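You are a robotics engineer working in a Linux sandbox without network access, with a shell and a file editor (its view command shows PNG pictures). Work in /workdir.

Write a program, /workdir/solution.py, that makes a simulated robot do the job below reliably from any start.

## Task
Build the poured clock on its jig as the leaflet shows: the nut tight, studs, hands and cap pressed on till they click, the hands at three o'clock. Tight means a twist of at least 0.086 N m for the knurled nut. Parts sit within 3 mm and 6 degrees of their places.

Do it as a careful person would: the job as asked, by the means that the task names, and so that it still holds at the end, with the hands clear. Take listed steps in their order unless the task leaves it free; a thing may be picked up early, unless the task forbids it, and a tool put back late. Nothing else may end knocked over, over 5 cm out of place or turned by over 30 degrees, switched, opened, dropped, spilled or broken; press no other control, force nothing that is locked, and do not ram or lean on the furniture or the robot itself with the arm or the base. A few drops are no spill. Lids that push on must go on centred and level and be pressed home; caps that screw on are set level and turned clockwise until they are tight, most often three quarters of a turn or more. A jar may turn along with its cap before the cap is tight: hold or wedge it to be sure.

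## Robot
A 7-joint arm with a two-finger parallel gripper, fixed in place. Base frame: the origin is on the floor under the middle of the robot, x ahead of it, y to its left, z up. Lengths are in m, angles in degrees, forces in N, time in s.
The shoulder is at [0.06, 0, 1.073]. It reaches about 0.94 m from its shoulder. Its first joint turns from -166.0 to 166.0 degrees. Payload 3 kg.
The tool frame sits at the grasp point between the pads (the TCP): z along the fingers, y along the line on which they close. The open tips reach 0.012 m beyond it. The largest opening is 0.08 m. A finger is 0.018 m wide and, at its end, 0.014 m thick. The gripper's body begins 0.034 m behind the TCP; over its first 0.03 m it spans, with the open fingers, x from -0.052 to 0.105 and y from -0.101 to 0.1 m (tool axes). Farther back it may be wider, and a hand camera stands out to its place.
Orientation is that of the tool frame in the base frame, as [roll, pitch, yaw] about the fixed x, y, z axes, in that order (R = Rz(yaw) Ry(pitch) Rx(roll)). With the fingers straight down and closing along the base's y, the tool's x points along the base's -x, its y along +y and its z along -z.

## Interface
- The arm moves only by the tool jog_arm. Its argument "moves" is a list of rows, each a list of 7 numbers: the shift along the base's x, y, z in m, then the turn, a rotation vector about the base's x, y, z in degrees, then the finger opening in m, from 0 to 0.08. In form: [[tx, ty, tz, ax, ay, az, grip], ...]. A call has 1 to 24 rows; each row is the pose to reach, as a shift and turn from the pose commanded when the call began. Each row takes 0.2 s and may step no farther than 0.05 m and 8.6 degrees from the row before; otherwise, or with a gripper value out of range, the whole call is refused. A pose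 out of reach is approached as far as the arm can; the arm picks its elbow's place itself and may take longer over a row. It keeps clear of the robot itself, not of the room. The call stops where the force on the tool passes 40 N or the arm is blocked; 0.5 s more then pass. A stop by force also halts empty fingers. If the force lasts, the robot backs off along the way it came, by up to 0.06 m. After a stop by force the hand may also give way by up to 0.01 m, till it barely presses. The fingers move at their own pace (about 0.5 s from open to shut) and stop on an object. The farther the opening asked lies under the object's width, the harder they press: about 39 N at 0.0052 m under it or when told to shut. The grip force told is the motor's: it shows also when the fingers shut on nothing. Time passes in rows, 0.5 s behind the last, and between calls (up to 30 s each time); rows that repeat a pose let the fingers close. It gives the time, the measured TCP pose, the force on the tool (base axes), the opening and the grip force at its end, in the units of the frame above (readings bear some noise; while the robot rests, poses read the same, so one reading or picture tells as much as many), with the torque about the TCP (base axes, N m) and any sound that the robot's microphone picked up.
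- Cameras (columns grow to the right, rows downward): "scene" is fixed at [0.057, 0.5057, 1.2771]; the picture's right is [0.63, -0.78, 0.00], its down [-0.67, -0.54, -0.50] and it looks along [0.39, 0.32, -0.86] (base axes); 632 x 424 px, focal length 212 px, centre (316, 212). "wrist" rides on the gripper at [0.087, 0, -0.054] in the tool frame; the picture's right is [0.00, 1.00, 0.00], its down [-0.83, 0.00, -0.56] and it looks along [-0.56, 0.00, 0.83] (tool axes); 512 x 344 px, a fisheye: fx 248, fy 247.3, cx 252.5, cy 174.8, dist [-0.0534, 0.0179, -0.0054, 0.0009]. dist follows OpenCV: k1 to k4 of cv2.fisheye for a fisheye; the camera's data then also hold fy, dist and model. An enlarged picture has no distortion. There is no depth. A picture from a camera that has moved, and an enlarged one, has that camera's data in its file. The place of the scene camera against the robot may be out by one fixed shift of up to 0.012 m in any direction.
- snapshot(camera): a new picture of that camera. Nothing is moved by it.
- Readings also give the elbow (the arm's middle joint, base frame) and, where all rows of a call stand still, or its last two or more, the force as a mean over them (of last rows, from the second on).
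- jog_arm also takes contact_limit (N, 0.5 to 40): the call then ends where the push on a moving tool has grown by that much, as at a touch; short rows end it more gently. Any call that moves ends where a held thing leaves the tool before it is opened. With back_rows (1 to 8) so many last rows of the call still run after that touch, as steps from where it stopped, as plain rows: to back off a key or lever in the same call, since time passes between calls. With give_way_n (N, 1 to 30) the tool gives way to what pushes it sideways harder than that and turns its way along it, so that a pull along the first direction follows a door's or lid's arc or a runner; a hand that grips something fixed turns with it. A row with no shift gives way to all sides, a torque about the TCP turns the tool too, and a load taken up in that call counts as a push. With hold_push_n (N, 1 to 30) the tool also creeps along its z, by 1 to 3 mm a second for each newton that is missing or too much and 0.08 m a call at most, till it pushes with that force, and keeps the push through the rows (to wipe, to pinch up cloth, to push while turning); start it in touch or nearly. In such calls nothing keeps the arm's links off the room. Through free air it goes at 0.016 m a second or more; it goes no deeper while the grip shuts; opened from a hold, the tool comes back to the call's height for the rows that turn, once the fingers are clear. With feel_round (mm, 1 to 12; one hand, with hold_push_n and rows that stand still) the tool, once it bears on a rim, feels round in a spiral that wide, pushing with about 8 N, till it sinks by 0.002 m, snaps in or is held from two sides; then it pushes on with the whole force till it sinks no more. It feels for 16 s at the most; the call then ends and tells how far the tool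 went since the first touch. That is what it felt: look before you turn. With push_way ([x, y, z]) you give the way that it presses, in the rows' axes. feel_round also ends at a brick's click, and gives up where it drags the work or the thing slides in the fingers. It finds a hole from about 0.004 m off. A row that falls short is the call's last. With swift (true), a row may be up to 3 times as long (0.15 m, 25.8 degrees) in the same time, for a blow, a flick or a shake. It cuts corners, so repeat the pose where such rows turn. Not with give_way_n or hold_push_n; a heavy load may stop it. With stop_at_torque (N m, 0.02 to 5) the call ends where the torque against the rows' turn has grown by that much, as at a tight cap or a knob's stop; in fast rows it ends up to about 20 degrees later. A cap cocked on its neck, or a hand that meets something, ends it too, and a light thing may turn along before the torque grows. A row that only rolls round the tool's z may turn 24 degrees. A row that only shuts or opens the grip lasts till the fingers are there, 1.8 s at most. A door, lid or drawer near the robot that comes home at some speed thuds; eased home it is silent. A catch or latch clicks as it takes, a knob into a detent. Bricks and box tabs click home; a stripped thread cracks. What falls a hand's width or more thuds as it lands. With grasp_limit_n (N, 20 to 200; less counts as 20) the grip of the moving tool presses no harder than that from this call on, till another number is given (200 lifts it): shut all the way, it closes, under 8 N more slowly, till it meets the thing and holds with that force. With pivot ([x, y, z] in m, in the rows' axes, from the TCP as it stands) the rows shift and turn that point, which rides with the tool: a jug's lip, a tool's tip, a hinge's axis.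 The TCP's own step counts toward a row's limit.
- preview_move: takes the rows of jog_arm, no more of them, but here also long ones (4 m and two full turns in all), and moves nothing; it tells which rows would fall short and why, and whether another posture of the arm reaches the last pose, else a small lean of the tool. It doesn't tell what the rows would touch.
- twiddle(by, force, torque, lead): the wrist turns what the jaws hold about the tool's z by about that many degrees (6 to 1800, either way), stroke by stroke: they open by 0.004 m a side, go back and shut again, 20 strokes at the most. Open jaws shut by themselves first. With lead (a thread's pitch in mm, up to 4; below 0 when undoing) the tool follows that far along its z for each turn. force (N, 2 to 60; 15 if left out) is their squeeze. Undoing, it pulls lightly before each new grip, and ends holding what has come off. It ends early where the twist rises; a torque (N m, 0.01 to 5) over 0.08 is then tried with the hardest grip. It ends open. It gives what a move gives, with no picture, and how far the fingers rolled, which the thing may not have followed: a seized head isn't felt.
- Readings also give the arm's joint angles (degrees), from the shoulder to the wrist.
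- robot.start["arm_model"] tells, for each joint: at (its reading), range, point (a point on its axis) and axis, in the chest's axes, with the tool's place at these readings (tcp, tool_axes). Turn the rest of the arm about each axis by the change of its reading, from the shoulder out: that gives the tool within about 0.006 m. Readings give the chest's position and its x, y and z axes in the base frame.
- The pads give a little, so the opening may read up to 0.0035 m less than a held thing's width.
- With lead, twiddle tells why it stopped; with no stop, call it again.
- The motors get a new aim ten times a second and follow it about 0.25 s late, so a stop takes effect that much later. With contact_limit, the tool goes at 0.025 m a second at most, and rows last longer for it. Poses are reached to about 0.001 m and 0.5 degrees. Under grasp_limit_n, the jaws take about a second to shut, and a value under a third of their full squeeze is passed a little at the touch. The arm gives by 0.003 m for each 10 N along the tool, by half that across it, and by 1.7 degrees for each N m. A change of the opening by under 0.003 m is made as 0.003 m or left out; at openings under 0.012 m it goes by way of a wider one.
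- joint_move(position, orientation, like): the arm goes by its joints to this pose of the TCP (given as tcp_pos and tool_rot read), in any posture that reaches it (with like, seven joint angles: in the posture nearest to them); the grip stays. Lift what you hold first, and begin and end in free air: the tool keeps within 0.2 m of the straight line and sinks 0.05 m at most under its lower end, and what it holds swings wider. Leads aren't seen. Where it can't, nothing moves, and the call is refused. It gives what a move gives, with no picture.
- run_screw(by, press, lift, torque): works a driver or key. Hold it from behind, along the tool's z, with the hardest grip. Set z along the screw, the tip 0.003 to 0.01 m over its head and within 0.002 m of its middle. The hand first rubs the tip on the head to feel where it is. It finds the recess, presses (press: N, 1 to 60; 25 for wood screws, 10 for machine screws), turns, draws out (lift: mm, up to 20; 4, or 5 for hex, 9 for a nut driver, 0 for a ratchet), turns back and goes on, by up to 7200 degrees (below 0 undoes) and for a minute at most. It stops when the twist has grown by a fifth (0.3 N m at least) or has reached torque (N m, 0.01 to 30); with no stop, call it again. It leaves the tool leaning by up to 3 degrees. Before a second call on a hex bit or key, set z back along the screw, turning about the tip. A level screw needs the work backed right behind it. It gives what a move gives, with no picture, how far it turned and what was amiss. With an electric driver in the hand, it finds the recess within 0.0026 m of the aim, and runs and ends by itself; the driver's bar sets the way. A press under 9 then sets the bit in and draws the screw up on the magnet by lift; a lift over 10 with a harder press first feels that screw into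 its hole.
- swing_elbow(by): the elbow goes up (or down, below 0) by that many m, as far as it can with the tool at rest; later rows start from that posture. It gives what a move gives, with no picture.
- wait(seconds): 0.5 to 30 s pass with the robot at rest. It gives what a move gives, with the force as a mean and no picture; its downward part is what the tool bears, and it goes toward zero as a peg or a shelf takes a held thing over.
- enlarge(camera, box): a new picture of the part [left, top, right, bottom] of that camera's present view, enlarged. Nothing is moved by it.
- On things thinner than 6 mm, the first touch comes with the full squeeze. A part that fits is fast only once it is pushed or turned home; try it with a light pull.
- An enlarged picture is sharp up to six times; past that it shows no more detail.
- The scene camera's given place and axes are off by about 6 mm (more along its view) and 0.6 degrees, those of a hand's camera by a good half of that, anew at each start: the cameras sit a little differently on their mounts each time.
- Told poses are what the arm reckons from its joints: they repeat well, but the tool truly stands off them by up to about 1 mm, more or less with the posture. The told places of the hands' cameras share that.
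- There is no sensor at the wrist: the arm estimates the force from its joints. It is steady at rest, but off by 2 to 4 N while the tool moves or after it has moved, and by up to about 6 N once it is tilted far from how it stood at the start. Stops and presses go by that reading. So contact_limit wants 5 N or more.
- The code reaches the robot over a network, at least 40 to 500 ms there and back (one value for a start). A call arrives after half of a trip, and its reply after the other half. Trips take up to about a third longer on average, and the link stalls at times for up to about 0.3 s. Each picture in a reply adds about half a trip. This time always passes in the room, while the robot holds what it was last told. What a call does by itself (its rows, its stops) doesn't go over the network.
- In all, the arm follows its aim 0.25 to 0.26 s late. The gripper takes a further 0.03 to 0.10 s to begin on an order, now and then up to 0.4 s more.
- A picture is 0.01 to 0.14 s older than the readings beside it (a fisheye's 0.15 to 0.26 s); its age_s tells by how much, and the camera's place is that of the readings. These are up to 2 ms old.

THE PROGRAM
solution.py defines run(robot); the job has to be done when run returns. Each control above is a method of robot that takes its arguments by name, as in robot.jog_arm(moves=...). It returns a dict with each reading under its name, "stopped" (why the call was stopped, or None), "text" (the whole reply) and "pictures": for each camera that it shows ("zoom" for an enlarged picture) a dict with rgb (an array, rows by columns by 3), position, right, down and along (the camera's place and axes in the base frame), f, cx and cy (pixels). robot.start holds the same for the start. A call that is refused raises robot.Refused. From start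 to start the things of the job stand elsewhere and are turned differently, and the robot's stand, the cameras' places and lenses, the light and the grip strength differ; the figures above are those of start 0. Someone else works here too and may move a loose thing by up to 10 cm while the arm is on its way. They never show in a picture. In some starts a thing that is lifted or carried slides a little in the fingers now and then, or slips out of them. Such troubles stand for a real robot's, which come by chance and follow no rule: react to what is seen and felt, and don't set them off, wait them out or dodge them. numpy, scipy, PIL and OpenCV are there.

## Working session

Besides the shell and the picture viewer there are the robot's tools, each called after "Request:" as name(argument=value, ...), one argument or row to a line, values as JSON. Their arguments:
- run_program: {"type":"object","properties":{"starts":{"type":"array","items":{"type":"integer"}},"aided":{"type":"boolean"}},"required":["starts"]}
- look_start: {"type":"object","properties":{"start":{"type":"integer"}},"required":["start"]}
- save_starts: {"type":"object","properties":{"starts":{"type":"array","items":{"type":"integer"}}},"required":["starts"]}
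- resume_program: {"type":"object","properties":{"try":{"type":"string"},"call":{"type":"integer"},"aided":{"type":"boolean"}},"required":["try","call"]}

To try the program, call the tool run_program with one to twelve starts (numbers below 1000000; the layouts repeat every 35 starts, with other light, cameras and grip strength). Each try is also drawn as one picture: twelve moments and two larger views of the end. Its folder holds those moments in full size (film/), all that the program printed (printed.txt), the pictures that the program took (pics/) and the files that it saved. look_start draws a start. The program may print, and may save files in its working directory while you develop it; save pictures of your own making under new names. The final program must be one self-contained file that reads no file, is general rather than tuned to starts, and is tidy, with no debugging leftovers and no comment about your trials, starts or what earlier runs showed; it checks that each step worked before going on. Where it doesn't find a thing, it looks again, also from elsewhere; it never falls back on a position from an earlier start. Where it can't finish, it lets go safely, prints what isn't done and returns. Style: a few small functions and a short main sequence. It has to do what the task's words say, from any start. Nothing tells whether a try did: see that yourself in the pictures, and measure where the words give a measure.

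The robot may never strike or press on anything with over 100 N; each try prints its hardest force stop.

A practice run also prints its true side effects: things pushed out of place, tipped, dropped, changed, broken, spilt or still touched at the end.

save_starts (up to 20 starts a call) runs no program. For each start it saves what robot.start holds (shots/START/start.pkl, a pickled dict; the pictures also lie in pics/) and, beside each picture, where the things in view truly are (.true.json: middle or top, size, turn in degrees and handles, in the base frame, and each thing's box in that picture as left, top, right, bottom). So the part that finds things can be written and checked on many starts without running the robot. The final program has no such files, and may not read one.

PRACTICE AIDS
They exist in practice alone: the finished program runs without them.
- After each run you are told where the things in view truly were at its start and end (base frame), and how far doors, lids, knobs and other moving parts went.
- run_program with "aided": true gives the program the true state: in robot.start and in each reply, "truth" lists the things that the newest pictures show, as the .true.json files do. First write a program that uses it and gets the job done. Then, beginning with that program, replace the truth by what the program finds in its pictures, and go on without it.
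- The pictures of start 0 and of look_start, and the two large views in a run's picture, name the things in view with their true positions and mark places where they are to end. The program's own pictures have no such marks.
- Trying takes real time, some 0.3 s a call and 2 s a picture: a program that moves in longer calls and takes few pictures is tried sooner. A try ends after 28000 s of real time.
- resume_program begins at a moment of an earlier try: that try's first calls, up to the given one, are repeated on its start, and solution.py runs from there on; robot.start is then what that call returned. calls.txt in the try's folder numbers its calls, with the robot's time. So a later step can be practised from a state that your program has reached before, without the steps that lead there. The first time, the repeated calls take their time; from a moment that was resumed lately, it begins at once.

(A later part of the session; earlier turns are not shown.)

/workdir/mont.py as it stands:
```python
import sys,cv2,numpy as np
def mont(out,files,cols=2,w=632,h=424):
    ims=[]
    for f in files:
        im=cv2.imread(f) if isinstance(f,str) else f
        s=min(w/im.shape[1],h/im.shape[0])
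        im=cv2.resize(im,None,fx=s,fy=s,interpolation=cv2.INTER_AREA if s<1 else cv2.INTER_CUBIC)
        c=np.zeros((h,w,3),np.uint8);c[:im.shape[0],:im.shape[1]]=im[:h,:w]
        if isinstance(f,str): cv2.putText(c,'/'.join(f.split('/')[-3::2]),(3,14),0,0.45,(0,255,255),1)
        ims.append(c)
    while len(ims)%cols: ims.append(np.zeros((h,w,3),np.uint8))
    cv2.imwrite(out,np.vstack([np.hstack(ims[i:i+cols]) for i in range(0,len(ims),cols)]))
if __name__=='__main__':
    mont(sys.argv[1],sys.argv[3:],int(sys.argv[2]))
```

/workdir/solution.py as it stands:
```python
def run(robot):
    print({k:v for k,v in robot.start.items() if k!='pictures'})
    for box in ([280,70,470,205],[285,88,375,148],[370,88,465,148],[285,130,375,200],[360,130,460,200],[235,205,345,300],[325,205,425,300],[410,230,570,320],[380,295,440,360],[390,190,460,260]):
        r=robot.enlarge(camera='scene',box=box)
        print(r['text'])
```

View /workdir/pics/m.png

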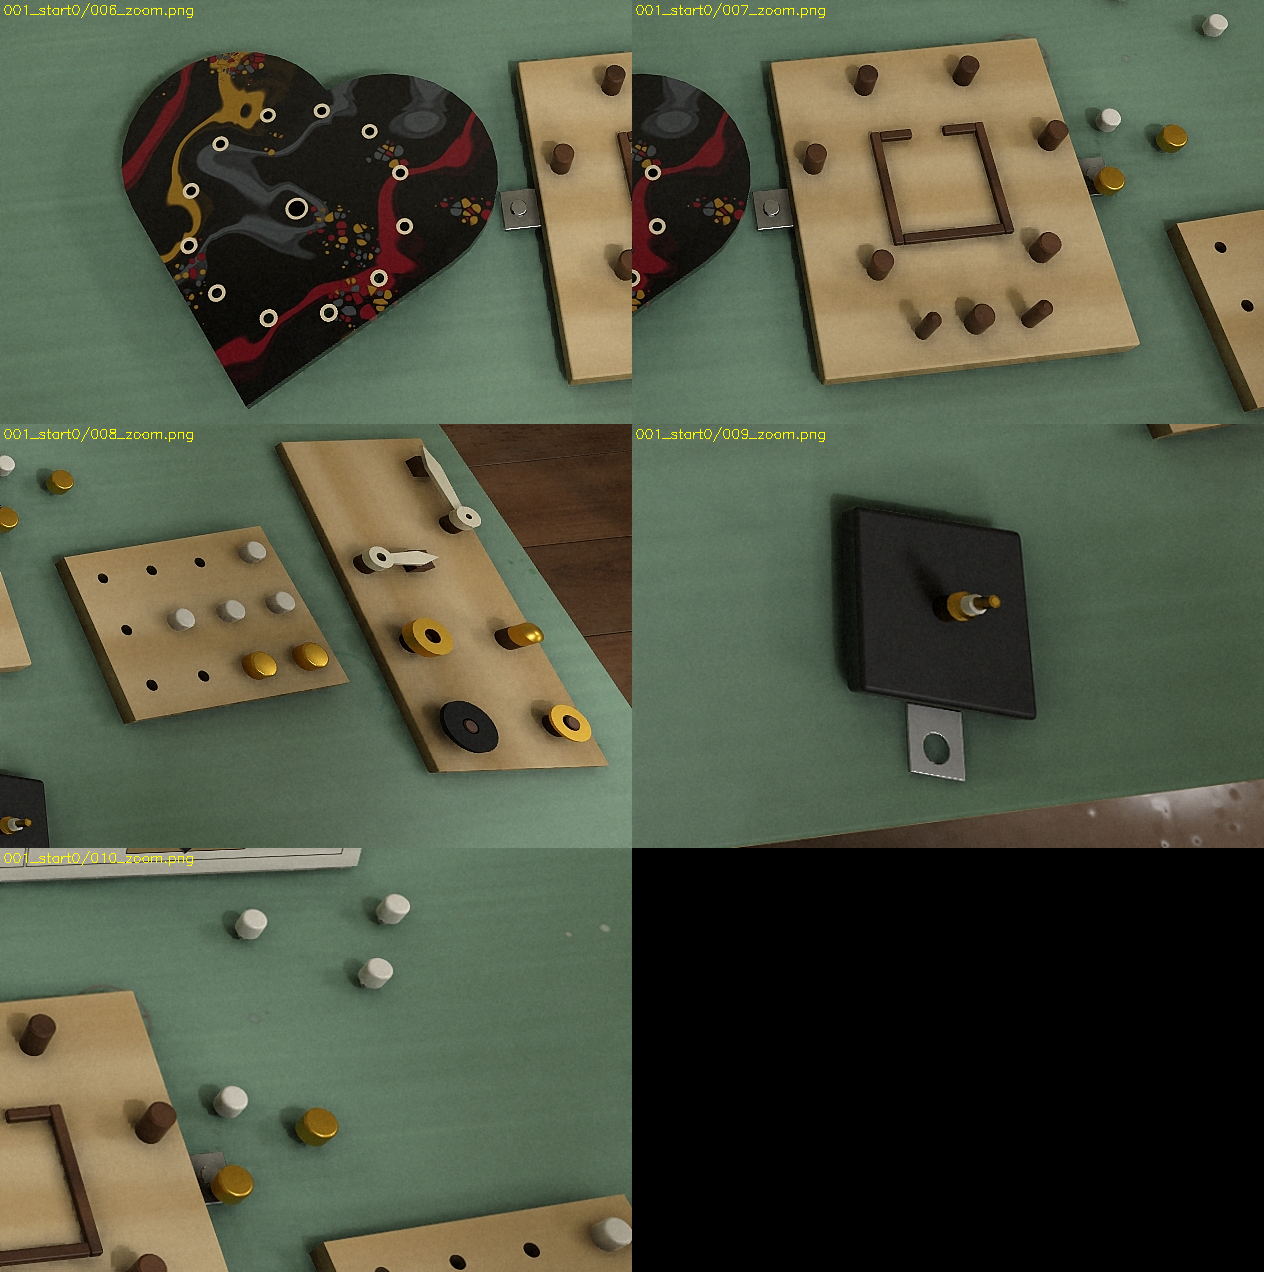

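View /workdir/pics/m2.png

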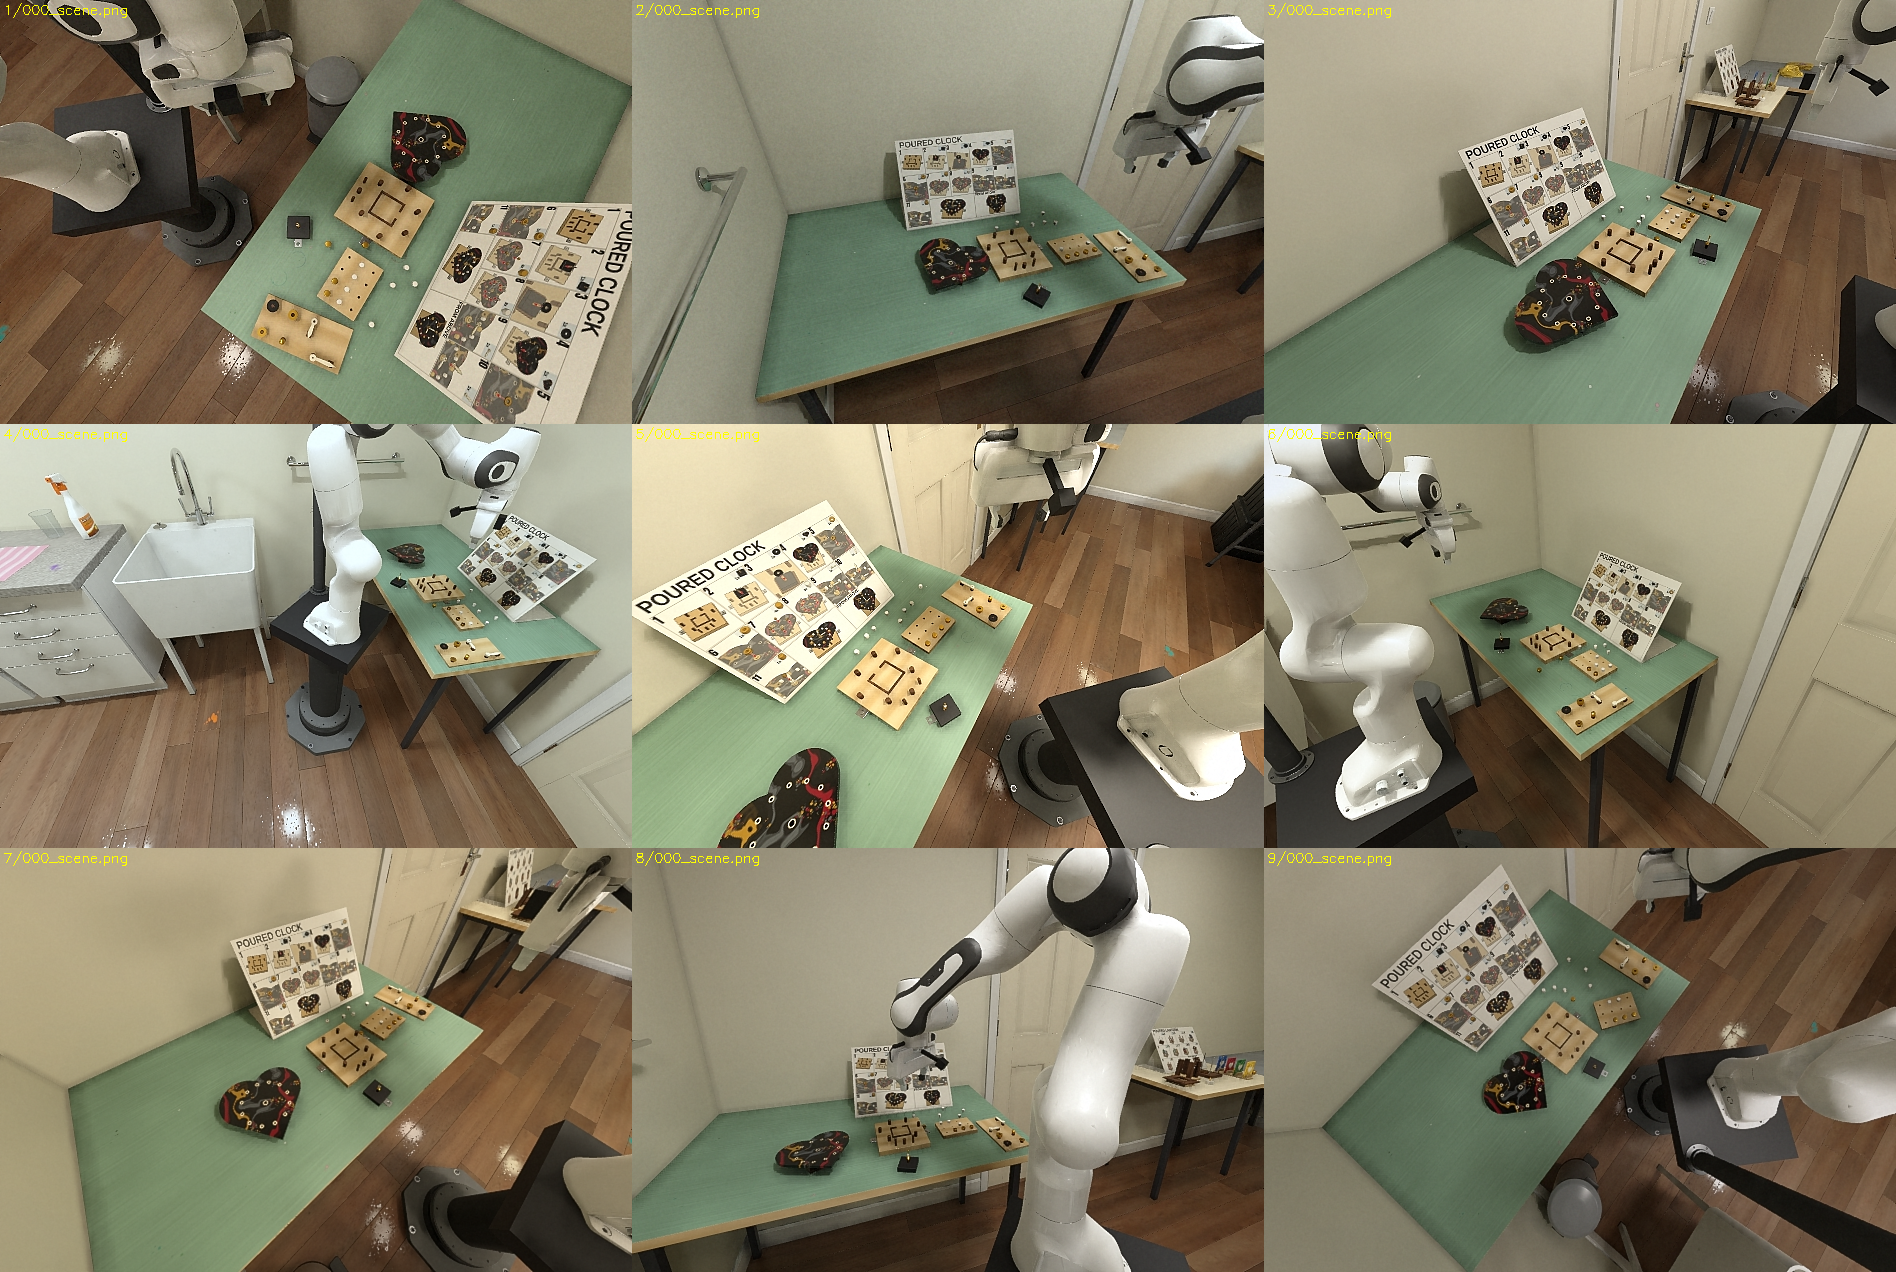

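```bash
cd /workdir; python3 mont.py pics/m2.png 3 shots/{10,11,12,13,14,15,16,17,18,19}/pics/000_scene.png
cat > s1.py <<'E'
import pickle,json,numpy as np
np.set_printoptions(precision=3,suppress=True,linewidth=200)
for s in range(20):
    d=pickle.load(open(f'shots/{s}/start.pkl','rb'))
    t=json.load(open(f'shots/{s}/pics/000_scene.true.json'))['things']
    sc=d['pictures']['scene'];w=d['pictures']['wrist']
    print(s,d['tcp_pos'],d['tool_rot'],d['joint angles'],d['chest position'],'scene',sc['position'],sc['f'],sc['rgb'].shape,'wrist',w['f'],w['cx'],w['cy'],w.get('model'),w['rgb'].shape)
    print('    ',[(x['name'][:12],x['centre'],x['yaw'],x['tilt']) for x in t if 'stud' not in x['name']])
    print('    ',[(x['name'][0],x['foot_top_z'][0],x['tilt']) for x in t if 'stud' in x['name']])
E
python3 s1.py
```

```text
0 [0.4748, 0.0109, 1.0915] [-180.0, -0.1, -180.0] [1.0, -24.0, 0.5, 140.4, 0.2, 63.7, 1.3] [0.0, 0.0001, 1.0731] scene [0.057 0.506 1.277] 211.8 (424, 632, 3) wrist 248.0 252.5 174.8 fisheye (344, 512, 3)
     [('clock moveme', [0.196, 0.361, 0.769], 120.0, 0), ('heart clock ', [0.145, 0.674, 0.776], -61.0, 0), ('rubber washe', [0.422, 0.179, 0.758], 131.0, 0), ('brass washer', [0.461, 0.133, 0.758], 131.0, 0)]
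     [('g', 0.744, 0), ('g', 0.74, 0), ('g', 0.747, 0), ('g', 0.747, 0), ('w', 0.74, 0), ('w', 0.747, 0), ('w', 0.747, 0), ('w', 0.747, 0), ('w', 0.74, 0), ('w', 0.74, 0), ('w', 0.74, 0), ('w', 0.747, 0)]
1 [0.0906, 0.4213, 1.0098] [180.0, 0.0, 180.0] [71.5, -17.4, 14.2, 146.7, 5.5, 50.4, 81.6] [0.0, -0.0001, 1.073] scene [0.396 0.501 1.435] 278.5 (424, 632, 3) wrist 248.0 252.5 174.8 fisheye (344, 512, 3)
     [('clock moveme', [0.283, 0.473, 0.769], -103.0, 0), ('heart clock ', [0.114, 0.82, 0.776], -63.0, 0), ('rubber washe', [0.441, 0.384, 0.758], 146.0, 0), ('brass washer', [0.491, 0.351, 0.758], 146.0, 0), ('knurled nut', [0.469, 0.426, 0.761], 146.0, 0), ('hour hand', [0.506, 0.461, 0.76], -34.0, 0), ('minute hand', [0.578, 0.472, 0.76], -34.0, 0), ('centre cap', [0.519, 0.392, 0.763], 146.0, 0)]
     [('g', 0.744, 0), ('g', 0.74, 0), ('g', 0.747, 0), ('g', 0.747, 0)]
2 [0.5319, 0.0386, 1.103] [179.9, 0.0, -180.0] [3.9, -14.1, 0.7, 129.4, 0.3, 64.7, 4.5] [0.0001, -0.0, 1.0729] scene [0.064 0.646 1.44 ] 313.5 (424, 632, 3) wrist 248.0 252.5 174.8 fisheye (344, 512, 3)
     [('clock moveme', [0.516, 0.25, 0.769], -144.0, 0), ('heart clock ', [0.657, 0.461, 0.776], -129.0, 0), ('rubber washe', [0.493, -0.066, 0.758], 89.0, 0), ('brass washer', [0.492, -0.126, 0.758], 89.0, 0), ('knurled nut', [0.543, -0.068, 0.761], 89.0, 0), ('hour hand', [0.593, -0.08, 0.76], -91.0, 0), ('minute hand', [0.64, -0.135, 0.76], -91.0, 0), ('centre cap', [0.542, -0.127, 0.763], 89.0, 0), ('parts board', [0.577, -0.098, 0.75], -91.0, 0)]
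     [('g', 0.747, 0), ('g', 0.747, 0), ('g', 0.747, 0), ('g', 0.747, 0), ('s', 0.74, 0)]
3 [0.3794, -0.3025, 1.0504] [180.0, 0.0, -179.9] [6.4, -25.4, -47.0, 139.7, -21.2, 60.0, -26.8] [-0.0002, -0.0001, 1.073] scene [0.409 0.639 1.28 ] 290.7 (424, 632, 3) wrist 248.0 252.5 174.8 fisheye (344, 512, 3)
     [('clock moveme', [0.475, 0.019, 0.769], 11.0, 0), ('heart clock ', [0.642, 0.358, 0.776], -73.0, 0), ('rubber washe', [0.488, -0.174, 0.758], 88.0, 0), ('brass washer', [0.486, -0.234, 0.758], 88.0, 0), ('knurled nut', [0.538, -0.176, 0.761], 88.0, 0), ('hour hand', [0.587, -0.189, 0.76], -92.0, 0), ('minute hand', [0.634, -0.244, 0.76], -92.0, 0), ('centre cap', [0.536, -0.236, 0.763], 88.0, 0), ('parts board', [0.571, -0.207, 0.75], -92.0, 0)]
     [('g', 0.74, 0), ('g', 0.747, 0), ('g', 0.747, 0), ('g', 0.747, 0), ('s', 0.74, 0)]
4 [0.3475, 0.3382, 1.0567] [180.0, -0.1, -180.0] [53.7, -16.9, -3.9, 139.1, -1.3, 57.7, 50.7] [-0.0001, 0.0001, 1.0729] scene [ 0.393 -0.64   1.438] 257.0 (424, 632, 3) wrist 248.0 252.5 174.8 fisheye (344, 512, 3)
     [('clock moveme', [0.121, 0.428, 0.769], -97.0, 0), ('heart clock ', [0.042, 0.677, 0.776], -68.0, 0), ('rubber washe', [0.406, 0.125, 0.758], 136.0, 0), ('brass washer', [0.45, 0.084, 0.758], 136.0, 0), ('knurled nut', [0.441, 0.161, 0.761], 136.0, 0), ('hour hand', [0.484, 0.189, 0.76], -44.0, 0)]
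     [('g', 0.747, 0), ('g', 0.74, 0), ('g', 0.747, 0), ('g', 0.747, 0), ('w', 0.74, 0), ('w', 0.747, 0), ('w', 0.74, 0), ('w', 0.747, 0), ('w', 0.74, 0), ('w', 0.74, 0)]
5 [0.4322, 0.2563, 1.0495] [-180.0, 0.0, -180.0] [33.3, -15.0, 1.2, 138.5, 0.4, 56.5, 34.3] [-0.0001, -0.0001, 1.0731] scene [0.06  0.497 1.276] 211.8 (424, 632, 3) wrist 248.0 252.5 174.8 fisheye (344, 512, 3)
     [('clock moveme', [0.192, 0.476, 0.769], 17.0, 0), ('heart clock ', [0.063, 0.765, 0.776], -48.0, 0), ('rubber washe', [0.42, 0.262, 0.758], 126.0, 0), ('brass washer', [0.455, 0.214, 0.758], 126.0, 0), ('knurled nut', [0.46, 0.292, 0.761], 126.0, 0)]
     [('g', 0.747, 0), ('g', 0.747, 0), ('g', 0.747, 0), ('g', 0.747, 0), ('w', 0.74, 0), ('w', 0.74, 0), ('w', 0.74, 0), ('w', 0.74, 0), ('w', 0.74, 0), ('w', 0.74, 0), ('w', 0.74, 0)]
6 [0.3658, 0.4238, 1.08] [180.0, 0.0, 180.0] [53.5, -4.6, 0.6, 122.6, 0.1, 62.0, 54.2] [0.0, 0.0, 1.0729] scene [ 0.06  -0.638  1.441] 320.9 (424, 632, 3) wrist 248.0 252.5 174.8 fisheye (344, 512, 3)
     [('clock moveme', [0.472, 0.307, 0.769], 146.0, 0), ('heart clock ', [0.578, 0.503, 0.776], -91.0, 0), ('rubber washe', [0.45, -0.115, 0.758], 87.0, 0), ('brass washer', [0.447, -0.175, 0.758], 87.0, 0), ('knurled nut', [0.5, -0.118, 0.761], 87.0, 0), ('hour hand', [0.55, -0.132, 0.76], -93.0, 0), ('minute hand', [0.595, -0.188, 0.76], -93.0, 0), ('centre cap', [0.497, -0.178, 0.763], 87.0, 0), ('face rest', [0.584, 0.503, 0.756], -85.0, 0)]
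     [('g', 0.74, 0), ('g', 0.74, 0), ('g', 0.747, 0), ('g', 0.747, 0)]
7 [0.4561, -0.0362, 1.0857] [179.9, 0.0, -180.0] [-4.4, -27.1, -0.8, 143.8, -0.3, 63.3, -4.9] [0.0001, 0.0, 1.073] scene [0.408 0.493 1.276] 211.8 (424, 632, 3) wrist 248.0 252.5 174.8 fisheye (344, 512, 3)
     [('clock moveme', [0.512, 0.185, 0.769], 95.0, 0), ('heart clock ', [0.669, 0.442, 0.776], -100.0, 0), ('rubber washe', [0.629, -0.188, 0.758], 99.0, 0), ('brass washer', [0.638, -0.247, 0.758], 99.0, 0), ('knurled nut', [0.679, -0.181, 0.761], 99.0, 0), ('hour hand', [0.73, -0.185, 0.76], -81.0, 0), ('minute hand', [0.786, -0.23, 0.76], -81.0, 0)]
     [('g', 0.74, 0), ('g', 0.747, 0), ('g', 0.747, 0), ('s', 0.74, 0)]
8 [0.4715, -0.1501, 1.0011] [-180.0, 0.0, 180.0] [11.3, -15.5, -31.2, 144.5, -10.5, 49.4, -12.1] [0.0001, 0.0, 1.073] scene [0.057 0.484 1.286] 268.8 (424, 632, 3) wrist 248.0 252.5 174.8 fisheye (344, 512, 3)
     [('clock moveme', [0.473, -0.116, 0.769], -158.0, 0), ('heart clock ', [0.725, -0.002, 0.776], -110.0, 0), ('rubber washe', [0.225, -0.34, 0.758], 48.0, 0), ('knurled nut', [0.263, -0.374, 0.761], 48.0, 0)]
     [('g', 0.739, 90), ('g', 0.747, 0), ('g', 0.747, 0), ('g', 0.747, 0), ('w', 0.74, 0), ('w', 0.74, 0), ('w', 0.747, 0), ('w', 0.74, 0), ('w', 0.747, 0), ('w', 0.747, 0), ('w', 0.74, 0), ('w', 0.74, 0)]
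9 [0.4899, 0.2375, 0.9992] [180.0, 0.0, 180.0] [28.7, -4.3, 0.2, 135.1, 0.0, 49.3, 28.9] [-0.0001, -0.0001, 1.0729] scene [0.053 0.5   1.433] 211.8 (424, 632, 3) wrist 248.0 252.5 174.8 fisheye (344, 512, 3)
     [('clock moveme', [0.147, 0.443, 0.769], 146.0, 0), ('heart clock ', [0.112, 0.683, 0.776], -43.0, 0), ('rubber washe', [0.435, 0.231, 0.758], 136.0, 0), ('brass washer', [0.478, 0.189, 0.758], 136.0, 0)]
     [('g', 0.74, 0), ('g', 0.747, 0), ('g', 0.747, 0), ('g', 0.747, 0), ('w', 0.74, 0), ('w', 0.74, 0), ('w', 0.74, 0), ('w', 0.74, 0), ('w', 0.74, 0), ('w', 0.747, 0), ('w', 0.747, 0), ('w', 0.74, 0)]
10 [0.3996, 0.2307, 1.0207] [-180.0, -0.1, -179.9] [34.0, -20.1, 0.2, 147.9, 0.1, 52.3, 34.1] [-0.0, -0.0001, 1.0731] scene [ 0.052 -0.637  1.438] 321.4 (424, 632, 3) wrist 248.0 252.5 174.8 fisheye (344, 512, 3)
     [('clock moveme', [0.569, 0.15, 0.769], 74.0, 0), ('heart clock ', [0.736, 0.471, 0.776], -115.0, 0), ('rubber washe', [0.579, -0.118, 0.758], 83.0, 0), ('brass washer', [0.572, -0.178, 0.758], 83.0, 0), ('knurled nut', [0.629, -0.124, 0.761], 83.0, 0), ('hour hand', [0.677, -0.141, 0.76], -97.0, 0), ('minute hand', [0.719, -0.2, 0.76], -97.0, 0), ('centre cap', [0.622, -0.184, 0.763], 83.0, 0)]
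     [('g', 0.747, 0)]
11 [0.2274, 0.4405, 0.9954] [-180.0, 0.0, 180.0] [69.0, -7.2, 0.2, 139.0, 0.0, 48.3, 69.2] [-0.0001, 0.0, 1.073] scene [0.394 0.645 1.275] 315.4 (424, 632, 3) wrist 248.0 252.5 174.8 fisheye (344, 512, 3)
     [('clock moveme', [0.117, 0.465, 0.769], 76.0, 0), ('heart clock ', [0.03, 0.668, 0.776], -53.0, 0), ('rubber washe', [0.41, 0.219, 0.758], 140.0, 0), ('brass washer', [0.456, 0.18, 0.758], 140.0, 0)]
     [('g', 0.74, 0), ('g', 0.747, 0), ('g', 0.747, 0), ('g', 0.747, 0), ('w', 0.74, 0), ('w', 0.747, 0), ('w', 0.74, 0), ('w', 0.74, 0), ('w', 0.74, 0), ('w', 0.74, 0), ('w', 0.74, 0), ('w', 0.747, 0)]
12 [0.2061, 0.402, 0.9988] [-180.0, 0.1, -179.9] [69.7, -15.0, 0.3, 146.7, 0.1, 48.3, 69.9] [0.0001, 0.0, 1.0733] scene [0.395 0.495 1.274] 231.1 (424, 632, 3) wrist 248.0 252.5 174.8 fisheye (344, 512, 3)
     [('clock moveme', [-0.002, 0.697, 0.769], 64.0, 0), ('heart clock ', [0.146, 0.796, 0.776], -47.0, 0), ('rubber washe', [0.382, 0.247, 0.758], 138.0, 0), ('brass washer', [0.426, 0.207, 0.758], 138.0, 0)]
     [('g', 0.747, 0), ('g', 0.747, 0), ('g', 0.747, 0), ('g', 0.747, 0), ('w', 0.74, 0), ('w', 0.74, 0), ('w', 0.74, 0), ('w', 0.747, 0), ('w', 0.74, 0), ('w', 0.747, 0), ('w', 0.74, 0), ('w', 0.74, 0)]
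13 [0.3883, 0.1326, 1.0902] [180.0, 0.0, 180.0] [22.2, -35.9, -0.2, 149.8, -0.1, 66.1, 22.0] [-0.0002, -0.0002, 1.0729] scene [0.056 0.494 1.435] 211.8 (424, 632, 3) wrist 248.0 252.5 174.8 fisheye (344, 512, 3)
     [('clock moveme', [0.104, 0.485, 0.769], -84.0, 0), ('heart clock ', [0.028, 0.738, 0.776], -83.0, 0), ('rubber washe', [0.344, 0.264, 0.758], 132.0, 0), ('brass washer', [0.384, 0.22, 0.758], 132.0, 0)]
     [('g', 0.74, 0), ('g', 0.74, 0), ('g', 0.74, 0), ('g', 0.747, 0), ('w', 0.747, 0), ('w', 0.739, 11), ('w', 0.747, 0), ('w', 0.747, 0), ('w', 0.74, 0), ('w', 0.74, 0), ('w', 0.747, 0), ('w', 0.747, 0)]
14 [0.3584, 0.4298, 1.0659] [-179.9, 0.0, 180.0] [55.1, -3.7, 0.2, 123.7, -0.1, 60.1, 55.3] [-0.0, -0.0001, 1.073] scene [0.055 0.645 1.274] 211.8 (424, 632, 3) wrist 248.0 252.5 174.8 fisheye (344, 512, 3)
     [('clock moveme', [0.118, 0.392, 0.769], 76.0, 0), ('heart clock ', [0.072, 0.693, 0.776], -45.0, 0), ('rubber washe', [0.473, 0.228, 0.758], 136.0, 0), ('brass washer', [0.516, 0.186, 0.758], 136.0, 0), ('knurled nut', [0.507, 0.264, 0.761], 136.0, 0), ('hour hand', [0.55, 0.292, 0.76], -44.0, 0), ('minute hand', [0.623, 0.289, 0.76], -44.0, 0)]
     [('g', 0.747, 0), ('g', 0.74, 0), ('g', 0.747, 0), ('g', 0.747, 0), ('w', 0.747, 0), ('w', 0.74, 0), ('w', 0.747, 0), ('w', 0.747, 0), ('w', 0.74, 0)]
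15 [0.3561, 0.4135, 1.0912] [-180.0, 0.0, -180.0] [53.6, -7.5, 0.8, 124.2, 0.1, 63.3, 54.3] [-0.0001, 0.0001, 1.0729] scene [0.056 0.502 1.434] 260.7 (424, 632, 3) wrist 248.0 252.5 174.8 fisheye (344, 512, 3)
     [('clock moveme', [0.167, 0.394, 0.769], -14.0, 0), ('heart clock ', [-0.035, 0.745, 0.776], -44.0, 0), ('rubber washe', [0.309, 0.246, 0.758], 140.0, 0), ('brass washer', [0.355, 0.207, 0.758], 140.0, 0)]
     [('g', 0.747, 0), ('g', 0.74, 0), ('g', 0.74, 0), ('g', 0.747, 0), ('w', 0.747, 0), ('w', 0.74, 0), ('w', 0.747, 0), ('w', 0.747, 0), ('w', 0.74, 0), ('w', 0.74, 0), ('w', 0.747, 0), ('w', 0.74, 0)]
16 [0.4945, -0.0448, 1.04] [-180.0, 0.0, -180.0] [-4.6, -17.0, -1.3, 141.9, -0.4, 55.0, -5.6] [-0.0001, 0.0001, 1.0728] scene [ 0.061 -0.49   1.281] 292.3 (424, 632, 3) wrist 248.0 252.5 174.8 fisheye (344, 512, 3)
     [('clock moveme', [0.428, 0.531, 0.769], -51.0, 0), ('heart clock ', [0.598, 0.519, 0.776], -88.0, 0), ('rubber washe', [0.419, -0.063, 0.758], 89.0, 0), ('brass washer', [0.418, -0.123, 0.758], 89.0, 0), ('knurled nut', [0.469, -0.064, 0.761], 89.0, 0), ('hour hand', [0.519, -0.076, 0.76], -91.0, 0), ('minute hand', [0.567, -0.13, 0.76], -91.0, 0)]
     [('g', 0.747, 0), ('g', 0.747, 0), ('g', 0.747, 0), ('g', 0.747, 0), ('w', 0.74, 0), ('w', 0.747, 0), ('w', 0.74, 0), ('w', 0.74, 0), ('w', 0.74, 0)]
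17 [0.3452, 0.3407, 1.085] [-180.0, 0.0, -180.0] [49.8, -18.4, 0.2, 136.3, 0.1, 62.1, 50.0] [-0.0001, -0.0001, 1.073] scene [0.058 0.642 1.276] 211.8 (424, 632, 3) wrist 248.0 252.5 174.8 fisheye (344, 512, 3)
     [('clock moveme', [0.168, 0.56, 0.769], -135.0, 0), ('heart clock ', [0.078, 0.813, 0.776], -58.0, 0), ('rubber washe', [0.373, 0.331, 0.758], 130.0, 0), ('brass washer', [0.412, 0.286, 0.758], 130.0, 0), ('knurled nut', [0.411, 0.364, 0.761], 130.0, 0)]
     [('g', 0.74, 0), ('g', 0.739, 90), ('g', 0.74, 0), ('g', 0.747, 0), ('w', 0.74, 0), ('w', 0.747, 0), ('w', 0.747, 0), ('w', 0.74, 0), ('w', 0.74, 0), ('w', 0.747, 0), ('w', 0.74, 0)]
18 [0.1771, -0.4431, 1.0065] [179.9, 0.0, -179.9] [-73.1, -10.4, -2.1, 140.7, -0.5, 49.8, -74.9] [0.0, 0.0001, 1.073] scene [0.404 0.487 1.439] 268.7 (424, 632, 3) wrist 248.0 252.5 174.8 fisheye (344, 512, 3)
     [('clock moveme', [0.435, -0.083, 0.769], -34.0, 0), ('heart clock ', [0.663, 0.001, 0.776], -160.0, 0), ('rubber washe', [0.316, -0.35, 0.758], 38.0, 0), ('brass washer', [0.269, -0.387, 0.758], 38.0, 0), ('knurled nut', [0.347, -0.389, 0.761], 38.0, 0), ('hour hand', [0.369, -0.436, 0.76], -142.0, 0), ('minute hand', [0.357, -0.507, 0.76], -142.0, 0), ('centre cap', [0.3, -0.427, 0.763], 38.0, 0), ('parts board', [0.345, -0.435, 0.75], -142.0, 0)]
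     [('g', 0.747, 0), ('g', 0.747, 0), ('g', 0.747, 0), ('g', 0.747, 0), ('s', 0.74, 0)]
19 [0.1717, 0.3955, 1.0556] [180.0, 0.0, -180.0] [73.6, -22.8, 0.6, 144.8, 0.3, 58.0, 74.0] [0.0001, 0.0, 1.0729] scene [0.22  0.498 1.433] 264.0 (424, 632, 3) wrist 248.0 252.5 174.8 fisheye (344, 512, 3)
     [('clock moveme', [0.186, 0.472, 0.769], -71.0, 0), ('heart clock ', [0.026, 0.792, 0.776], -28.0, 0), ('rubber washe', [0.44, 0.345, 0.758], 130.0, 0), ('brass washer', [0.478, 0.3, 0.758], 130.0, 0), ('knurled nut', [0.478, 0.378, 0.761], 130.0, 0), ('hour hand', [0.523, 0.401, 0.76], -50.0, 0), ('minute hand', [0.595, 0.392, 0.76], -50.0, 0)]
     [('g', 0.747, 0), ('g', 0.747, 0), ('g', 0.747, 0), ('g', 0.747, 0), ('s', 0.74, 0)]
```

View /workdir/pics/m2.png

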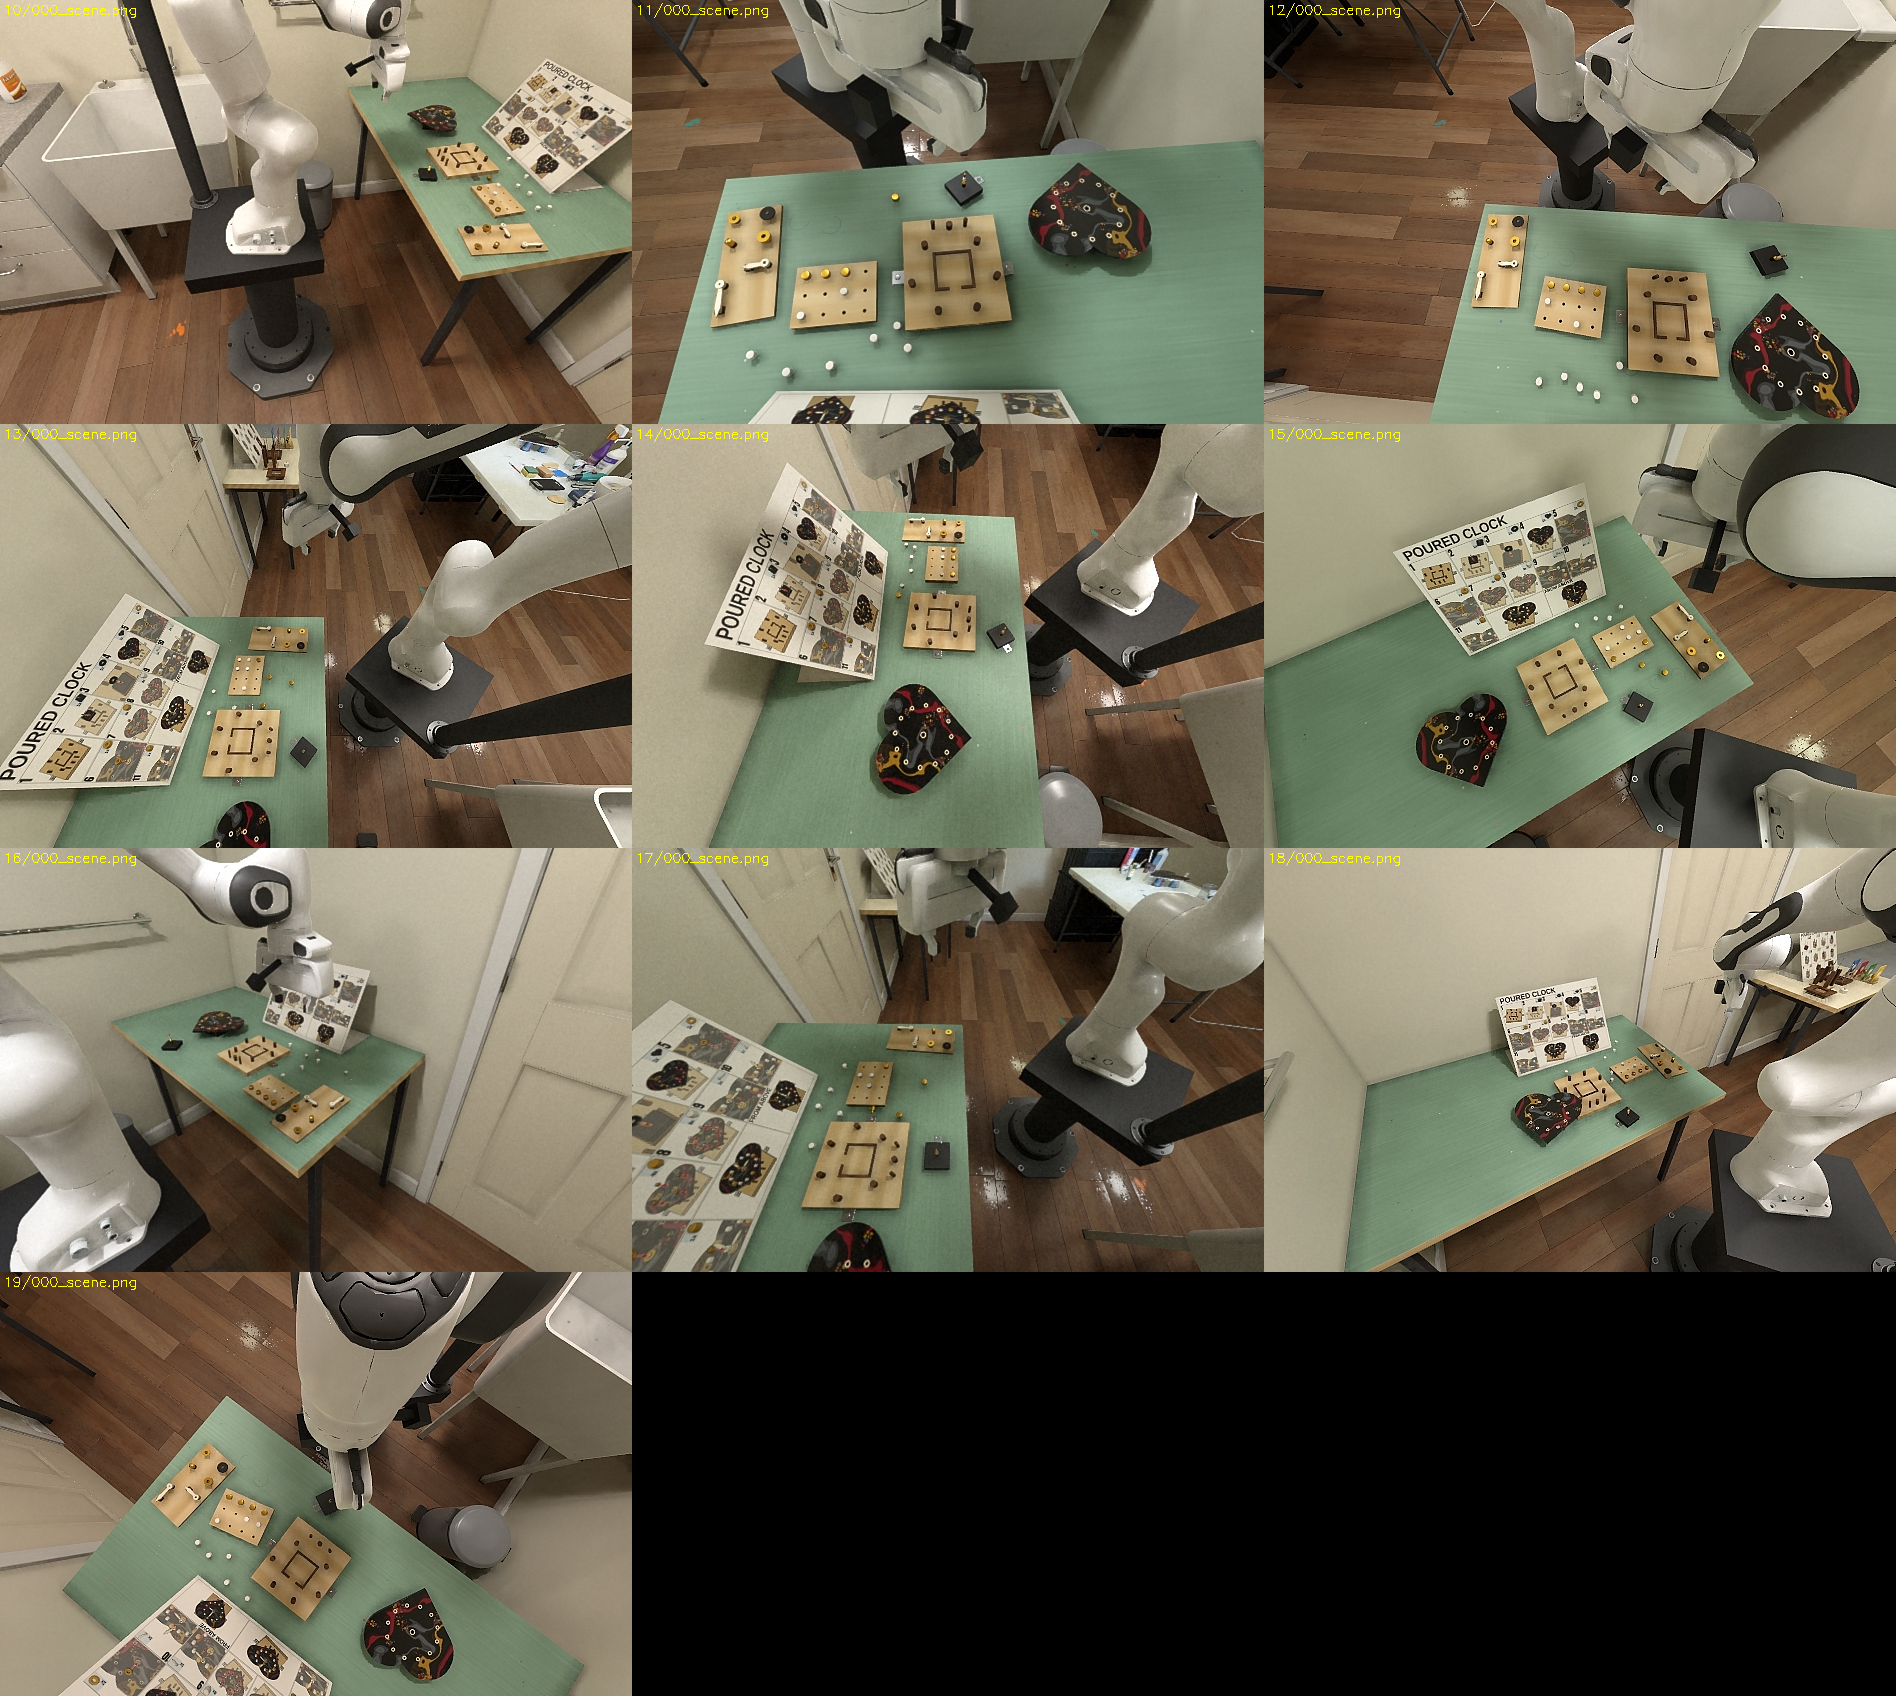

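```bash
cd /workdir; cat > s2.py <<'E'
import pickle,json,numpy as np,glob
seen={}
for f in sorted(glob.glob('shots/*/pics/*.true.json')):
    for x in json.load(open(f))['things']:
        k=(x['name'],tuple(x['size']),x['tilt'])
        seen.setdefault(k,[]).append((f.split('/')[1],x))
for k,v in seen.items(): print(k,len(v),v[0])
E
python3 s2.py; cat runs/001_start0/calls.txt; cat runs/001_start0/pics/006_zoom.json
```

```text
('clock movement', (0.056, 0.076, 0.058), 0) 40 ('0', {'name': 'clock movement', 'centre': [0.196, 0.361, 0.769], 'size': [0.056, 0.076, 0.058], 'yaw': 120.0, 'tilt': 0, 'foot_top_z': [0.74, 0.798], 'box': [394, 308, 424, 350]})
('heart clock face', (0.213, 0.195, 0.008), 0) 40 ('0', {'name': 'heart clock face', 'centre': [0.145, 0.674, 0.776], 'size': [0.213, 0.195, 0.008], 'yaw': -61.0, 'tilt': 0, 'foot_top_z': [0.772, 0.78], 'box': [246, 217, 331, 296]})
('rubber washer', (0.028, 0.028, 0.003), 0) 40 ('0', {'name': 'rubber washer', 'centre': [0.422, 0.179, 0.758], 'size': [0.028, 0.028, 0.003], 'yaw': 131.0, 'tilt': 0, 'foot_top_z': [0.757, 0.76], 'box': [521, 291, 536, 305]})
('brass washer', (0.02, 0.02, 0.002), 0) 38 ('0', {'name': 'brass washer', 'centre': [0.461, 0.133, 0.758], 'size': [0.02, 0.02, 0.002], 'yaw': 131.0, 'tilt': 0, 'foot_top_z': [0.757, 0.759], 'box': [549, 292, 560, 302]})
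('gold hour stud', (0.015, 0.015, 0.016), 0) 148 ('0', {'name': 'gold hour stud', 'centre': [0.373, 0.443, 0.752], 'size': [0.015, 0.015, 0.016], 'yaw': -68.0, 'tilt': 0, 'foot_top_z': [0.744, 0.76], 'box': [408, 242, 415, 249]})
('white hour stud', (0.012, 0.012, 0.016), 0) 170 ('0', {'name': 'white hour stud', 'centre': [0.411, 0.461, 0.748], 'size': [0.012, 0.012, 0.016], 'yaw': 143.0, 'tilt': 0, 'foot_top_z': [0.74, 0.756]})
('knurled nut', (0.022, 0.022, 0.008), 0) 28 ('1', {'name': 'knurled nut', 'centre': [0.469, 0.426, 0.761], 'size': [0.022, 0.022, 0.008], 'yaw': 146.0, 'tilt': 0, 'foot_top_z': [0.757, 0.765], 'box': [288, 309, 298, 320]})
('hour hand', (0.047, 0.014, 0.006), 0) 22 ('1', {'name': 'hour hand', 'centre': [0.506, 0.461, 0.76], 'size': [0.047, 0.014, 0.006], 'yaw': -34.0, 'tilt': 0, 'foot_top_z': [0.757, 0.763], 'box': [308, 318, 317, 338]})
('minute hand', (0.014, 0.061, 0.006), 0) 20 ('1', {'name': 'minute hand', 'centre': [0.578, 0.472, 0.76], 'size': [0.014, 0.061, 0.006], 'yaw': -34.0, 'tilt': 0, 'foot_top_z': [0.757, 0.763], 'box': [310, 354, 336, 368]})
('centre cap', (0.012, 0.012, 0.012), 0) 12 ('1', {'name': 'centre cap', 'centre': [0.519, 0.392, 0.763], 'size': [0.012, 0.012, 0.012], 'yaw': 146.0, 'tilt': 0, 'foot_top_z': [0.757, 0.768], 'box': [279, 338, 285, 345]})
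('white hour stud', (0.012, 0.012, 0.016), 11) 2 ('13', {'name': 'white hour stud', 'centre': [0.332, 0.555, 0.748], 'size': [0.012, 0.012, 0.016], 'yaw': 167.0, 'tilt': 11, 'foot_top_z': [0.739, 0.758]})
('gold hour stud', (0.015, 0.015, 0.016), 90) 4 ('17', {'name': 'gold hour stud', 'centre': [0.356, 0.612, 0.747], 'size': [0.015, 0.015, 0.016], 'yaw': 45.0, 'tilt': 90, 'foot_top_z': [0.739, 0.756], 'box': [237, 258, 244, 266]})
('parts board', (0.1, 0.212, 0.02), 0) 6 ('18', {'name': 'parts board', 'centre': [0.345, -0.435, 0.75], 'size': [0.1, 0.212, 0.02], 'yaw': -142.0, 'tilt': 0, 'foot_top_z': [0.74, 0.76], 'box': [373, 194, 424, 231]})
('stud rack', (0.136, 0.1, 0.014), 0) 10 ('18', {'name': 'stud rack', 'centre': [0.453, -0.33, 0.747], 'size': [0.136, 0.1, 0.014], 'yaw': -132.0, 'tilt': 0, 'foot_top_z': [0.74, 0.754], 'box': [345, 208, 389, 237]})
('face rest', (0.09, 0.08, 0.032), 0) 2 ('6', {'name': 'face rest', 'centre': [0.584, 0.503, 0.756], 'size': [0.09, 0.08, 0.032], 'yaw': -85.0, 'tilt': 0, 'foot_top_z': [0.74, 0.772], 'box': [231, 196, 246, 201]})
1 0.2 s enlarge
2 0.7 s enlarge
3 1.1 s enlarge
4 1.6 s enlarge
5 2.0 s enlarge
6 2.5 s enlarge
7 2.9 s enlarge
8 3.4 s enlarge
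9 3.9 s enlarge
10 4.3 s enlarge
{"position": [0.057, 0.5057, 1.2771], "right": [0.6304, -0.7763, 0.0], "down": [-0.6708, -0.5447, -0.5033], "along": [0.3908, 0.3173, -0.8641], "f": 945.3, "cx": 432.0, "cy": 31.2, "age_s": 0.042}
```

Request:
look_start(
  start=17,
)

```text
time_s: 0.0
tcp_pos: [0.3452, 0.3407, 1.085]
tool_rot: [-180.0, 0.0, -180.0]
force: [0.0, 0.0, 0.0]
moment: [0.0, 0.0, 0.0]
opening: 0.08
grip_force: 0.1
joint angles: [49.8, -18.4, 0.2, 136.3, 0.1, 62.1, 50.0]
elbow: [0.0459, -0.0159, 1.3989]
chest position: [-0.0001, -0.0001, 1.073]
chest axes: [[1.0, 0.0, 0.0], [0.0, 1.0, 0.0], [0.0, 0.0, 1.0]]
pictures: runs/003_start17/pics/000_scene.png, runs/003_start17/pics/000_wrist.png
```

```bash
cd /workdir; cat > lib0.py <<'E'
import numpy as np, cv2, pickle
from scipy.spatial.transform import Rotation as Rot
np.set_printoptions(precision=4,suppress=True,linewidth=200)
def down(yaw,pitch=0,roll=0):
    return Rot.from_euler('z',yaw,degrees=True).as_matrix()@np.diag([-1.,1,-1])@Rot.from_euler('YX',[pitch,roll],degrees=True).as_matrix()
class Arm:
    def __init__(s,robot):
        s.robot=robot; s.take(robot.start); s.grip=robot.start['opening']; s.log=[]
    def take(s,r):
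        s.r=r; s.p=np.array(r['tcp_pos']); s.R=Rot.from_euler('xyz',r['tool_rot'],degrees=True).as_matrix(); return r
    def go(s,p=None,R=None,grip=None,step=0.04,astep=8,hold=0,**kw):
        p=s.p if p is None else np.array(p,float); R=s.R if R is None else R
        if grip is not None: s.grip=grip
        while True:
            d=p-s.p; a=Rot.from_matrix(R@s.R.T).as_rotvec(degrees=True)
            n=max(1,int(np.ceil(max(np.linalg.norm(d)/step,np.linalg.norm(a)/astep))))
            m=min(n,24-hold)
            rows=[[*(d*k/n),*(a*k/n),s.grip] for k in range(1,m+1)]
            if m==n: rows+=[rows[-1]]*hold
            r=s.take(s.robot.jog_arm(moves=[[float(x) for x in q] for q in rows],**kw))
            if m==n or r['stopped']: return r
    def snap(s,cam='wrist'):
        r=s.robot.snapshot(camera=cam); s.log.append(r); return r
    def zoom(s,box,cam='wrist'):
        r=s.robot.enlarge(camera=cam,box=[int(b) for b in box]); s.log.append(r); return r
def ray(c,uv):
    return np.array(c['along'])+np.array(c['right'])*(uv[0]-c['cx'])/c['f']+np.array(c['down'])*(uv[1]-c['cy'])/c['f']
def hit(c,uv,z):
    d=ray(c,uv);p=np.array(c['position']);return p+d*(z-p[2])/d[2]
E
python3 - <<'E'
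from lib0 import *
import json
c=json.load(open('runs/001_start0/pics/007_zoom.json'))
for uv in [(140,62),(404,39),(507,344),(192,381),(310,182)]: print(hit(c,uv,0.756))
c=json.load(open('runs/001_start0/pics/000_scene.json'))
for uv in [(48,400),(146,157),(466,133),(600,330),(294,198),(431,192)]: print(hit(c,uv,0.74))
E
cat lib0.py > solution.py; cat >> solution.py <<'E'
def run(robot):
    a=Arm(robot)
    r=a.go([0.3,0.4,1.0],down(45)); print(r['text'],r.keys(),r['pictures'].keys())
    r=a.go([0.29,0.50,0.90],down(45)); print(r['text'])
    r=a.go([0.29,0.50,0.90],down(45)); print(r['text'])
    r=a.snap(); print(r['text'],r.keys())
    r=a.zoom([156,40,356,240]); print(r['text'],{k:v for k,v in r['pictures']['zoom'].items() if k!='rgb'},r['pictures']['zoom']['rgb'].shape)
    r=a.zoom([0,0,512,344]); print(r['text'],{k:v for k,v in r['pictures']['zoom'].items() if k!='rgb'},r['pictures']['zoom']['rgb'].shape)
    r=a.zoom([300,220,420,320]); print(r['text'],{k:v for k,v in r['pictures']['zoom'].items() if k!='rgb'},r['pictures']['zoom']['rgb'].shape)
    r=a.go(grip=0.0,hold=2); print(r['text'])
    r=a.snap()
    r=a.zoom([192,240,320,326]); print(r['text'],{k:v for k,v in r['pictures']['zoom'].items() if k!='rgb'},r['pictures']['zoom']['rgb'].shape)
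    r=a.zoom([0,0,632,424],'scene')
    r=a.go([0.145,0.674,0.9],down(70),grip=0.08); a.snap()
    r=a.go([0.42,0.29,0.85],down(45)); a.snap()
    r=a.go([0.49,0.2,0.85],down(45)); a.snap()
    r=a.go([0.2,0.36,0.85],down(45)); a.snap()
    print(r['text'])
E
```

```text
[0.3098 0.6406 0.756 ]
[0.4288 0.5203 0.756 ]
[0.2955 0.3864 0.756 ]
[0.1738 0.5064 0.756 ]
[0.3083 0.5162 0.756 ]
[-0.3537  0.8401  0.74  ]
[0.1002 1.298  0.74  ]
[0.9205 0.4824 0.74  ]
[0.4617 0.0237 0.74  ]
[0.296  0.7862 0.74  ]
[0.5808 0.471  0.74  ]
```

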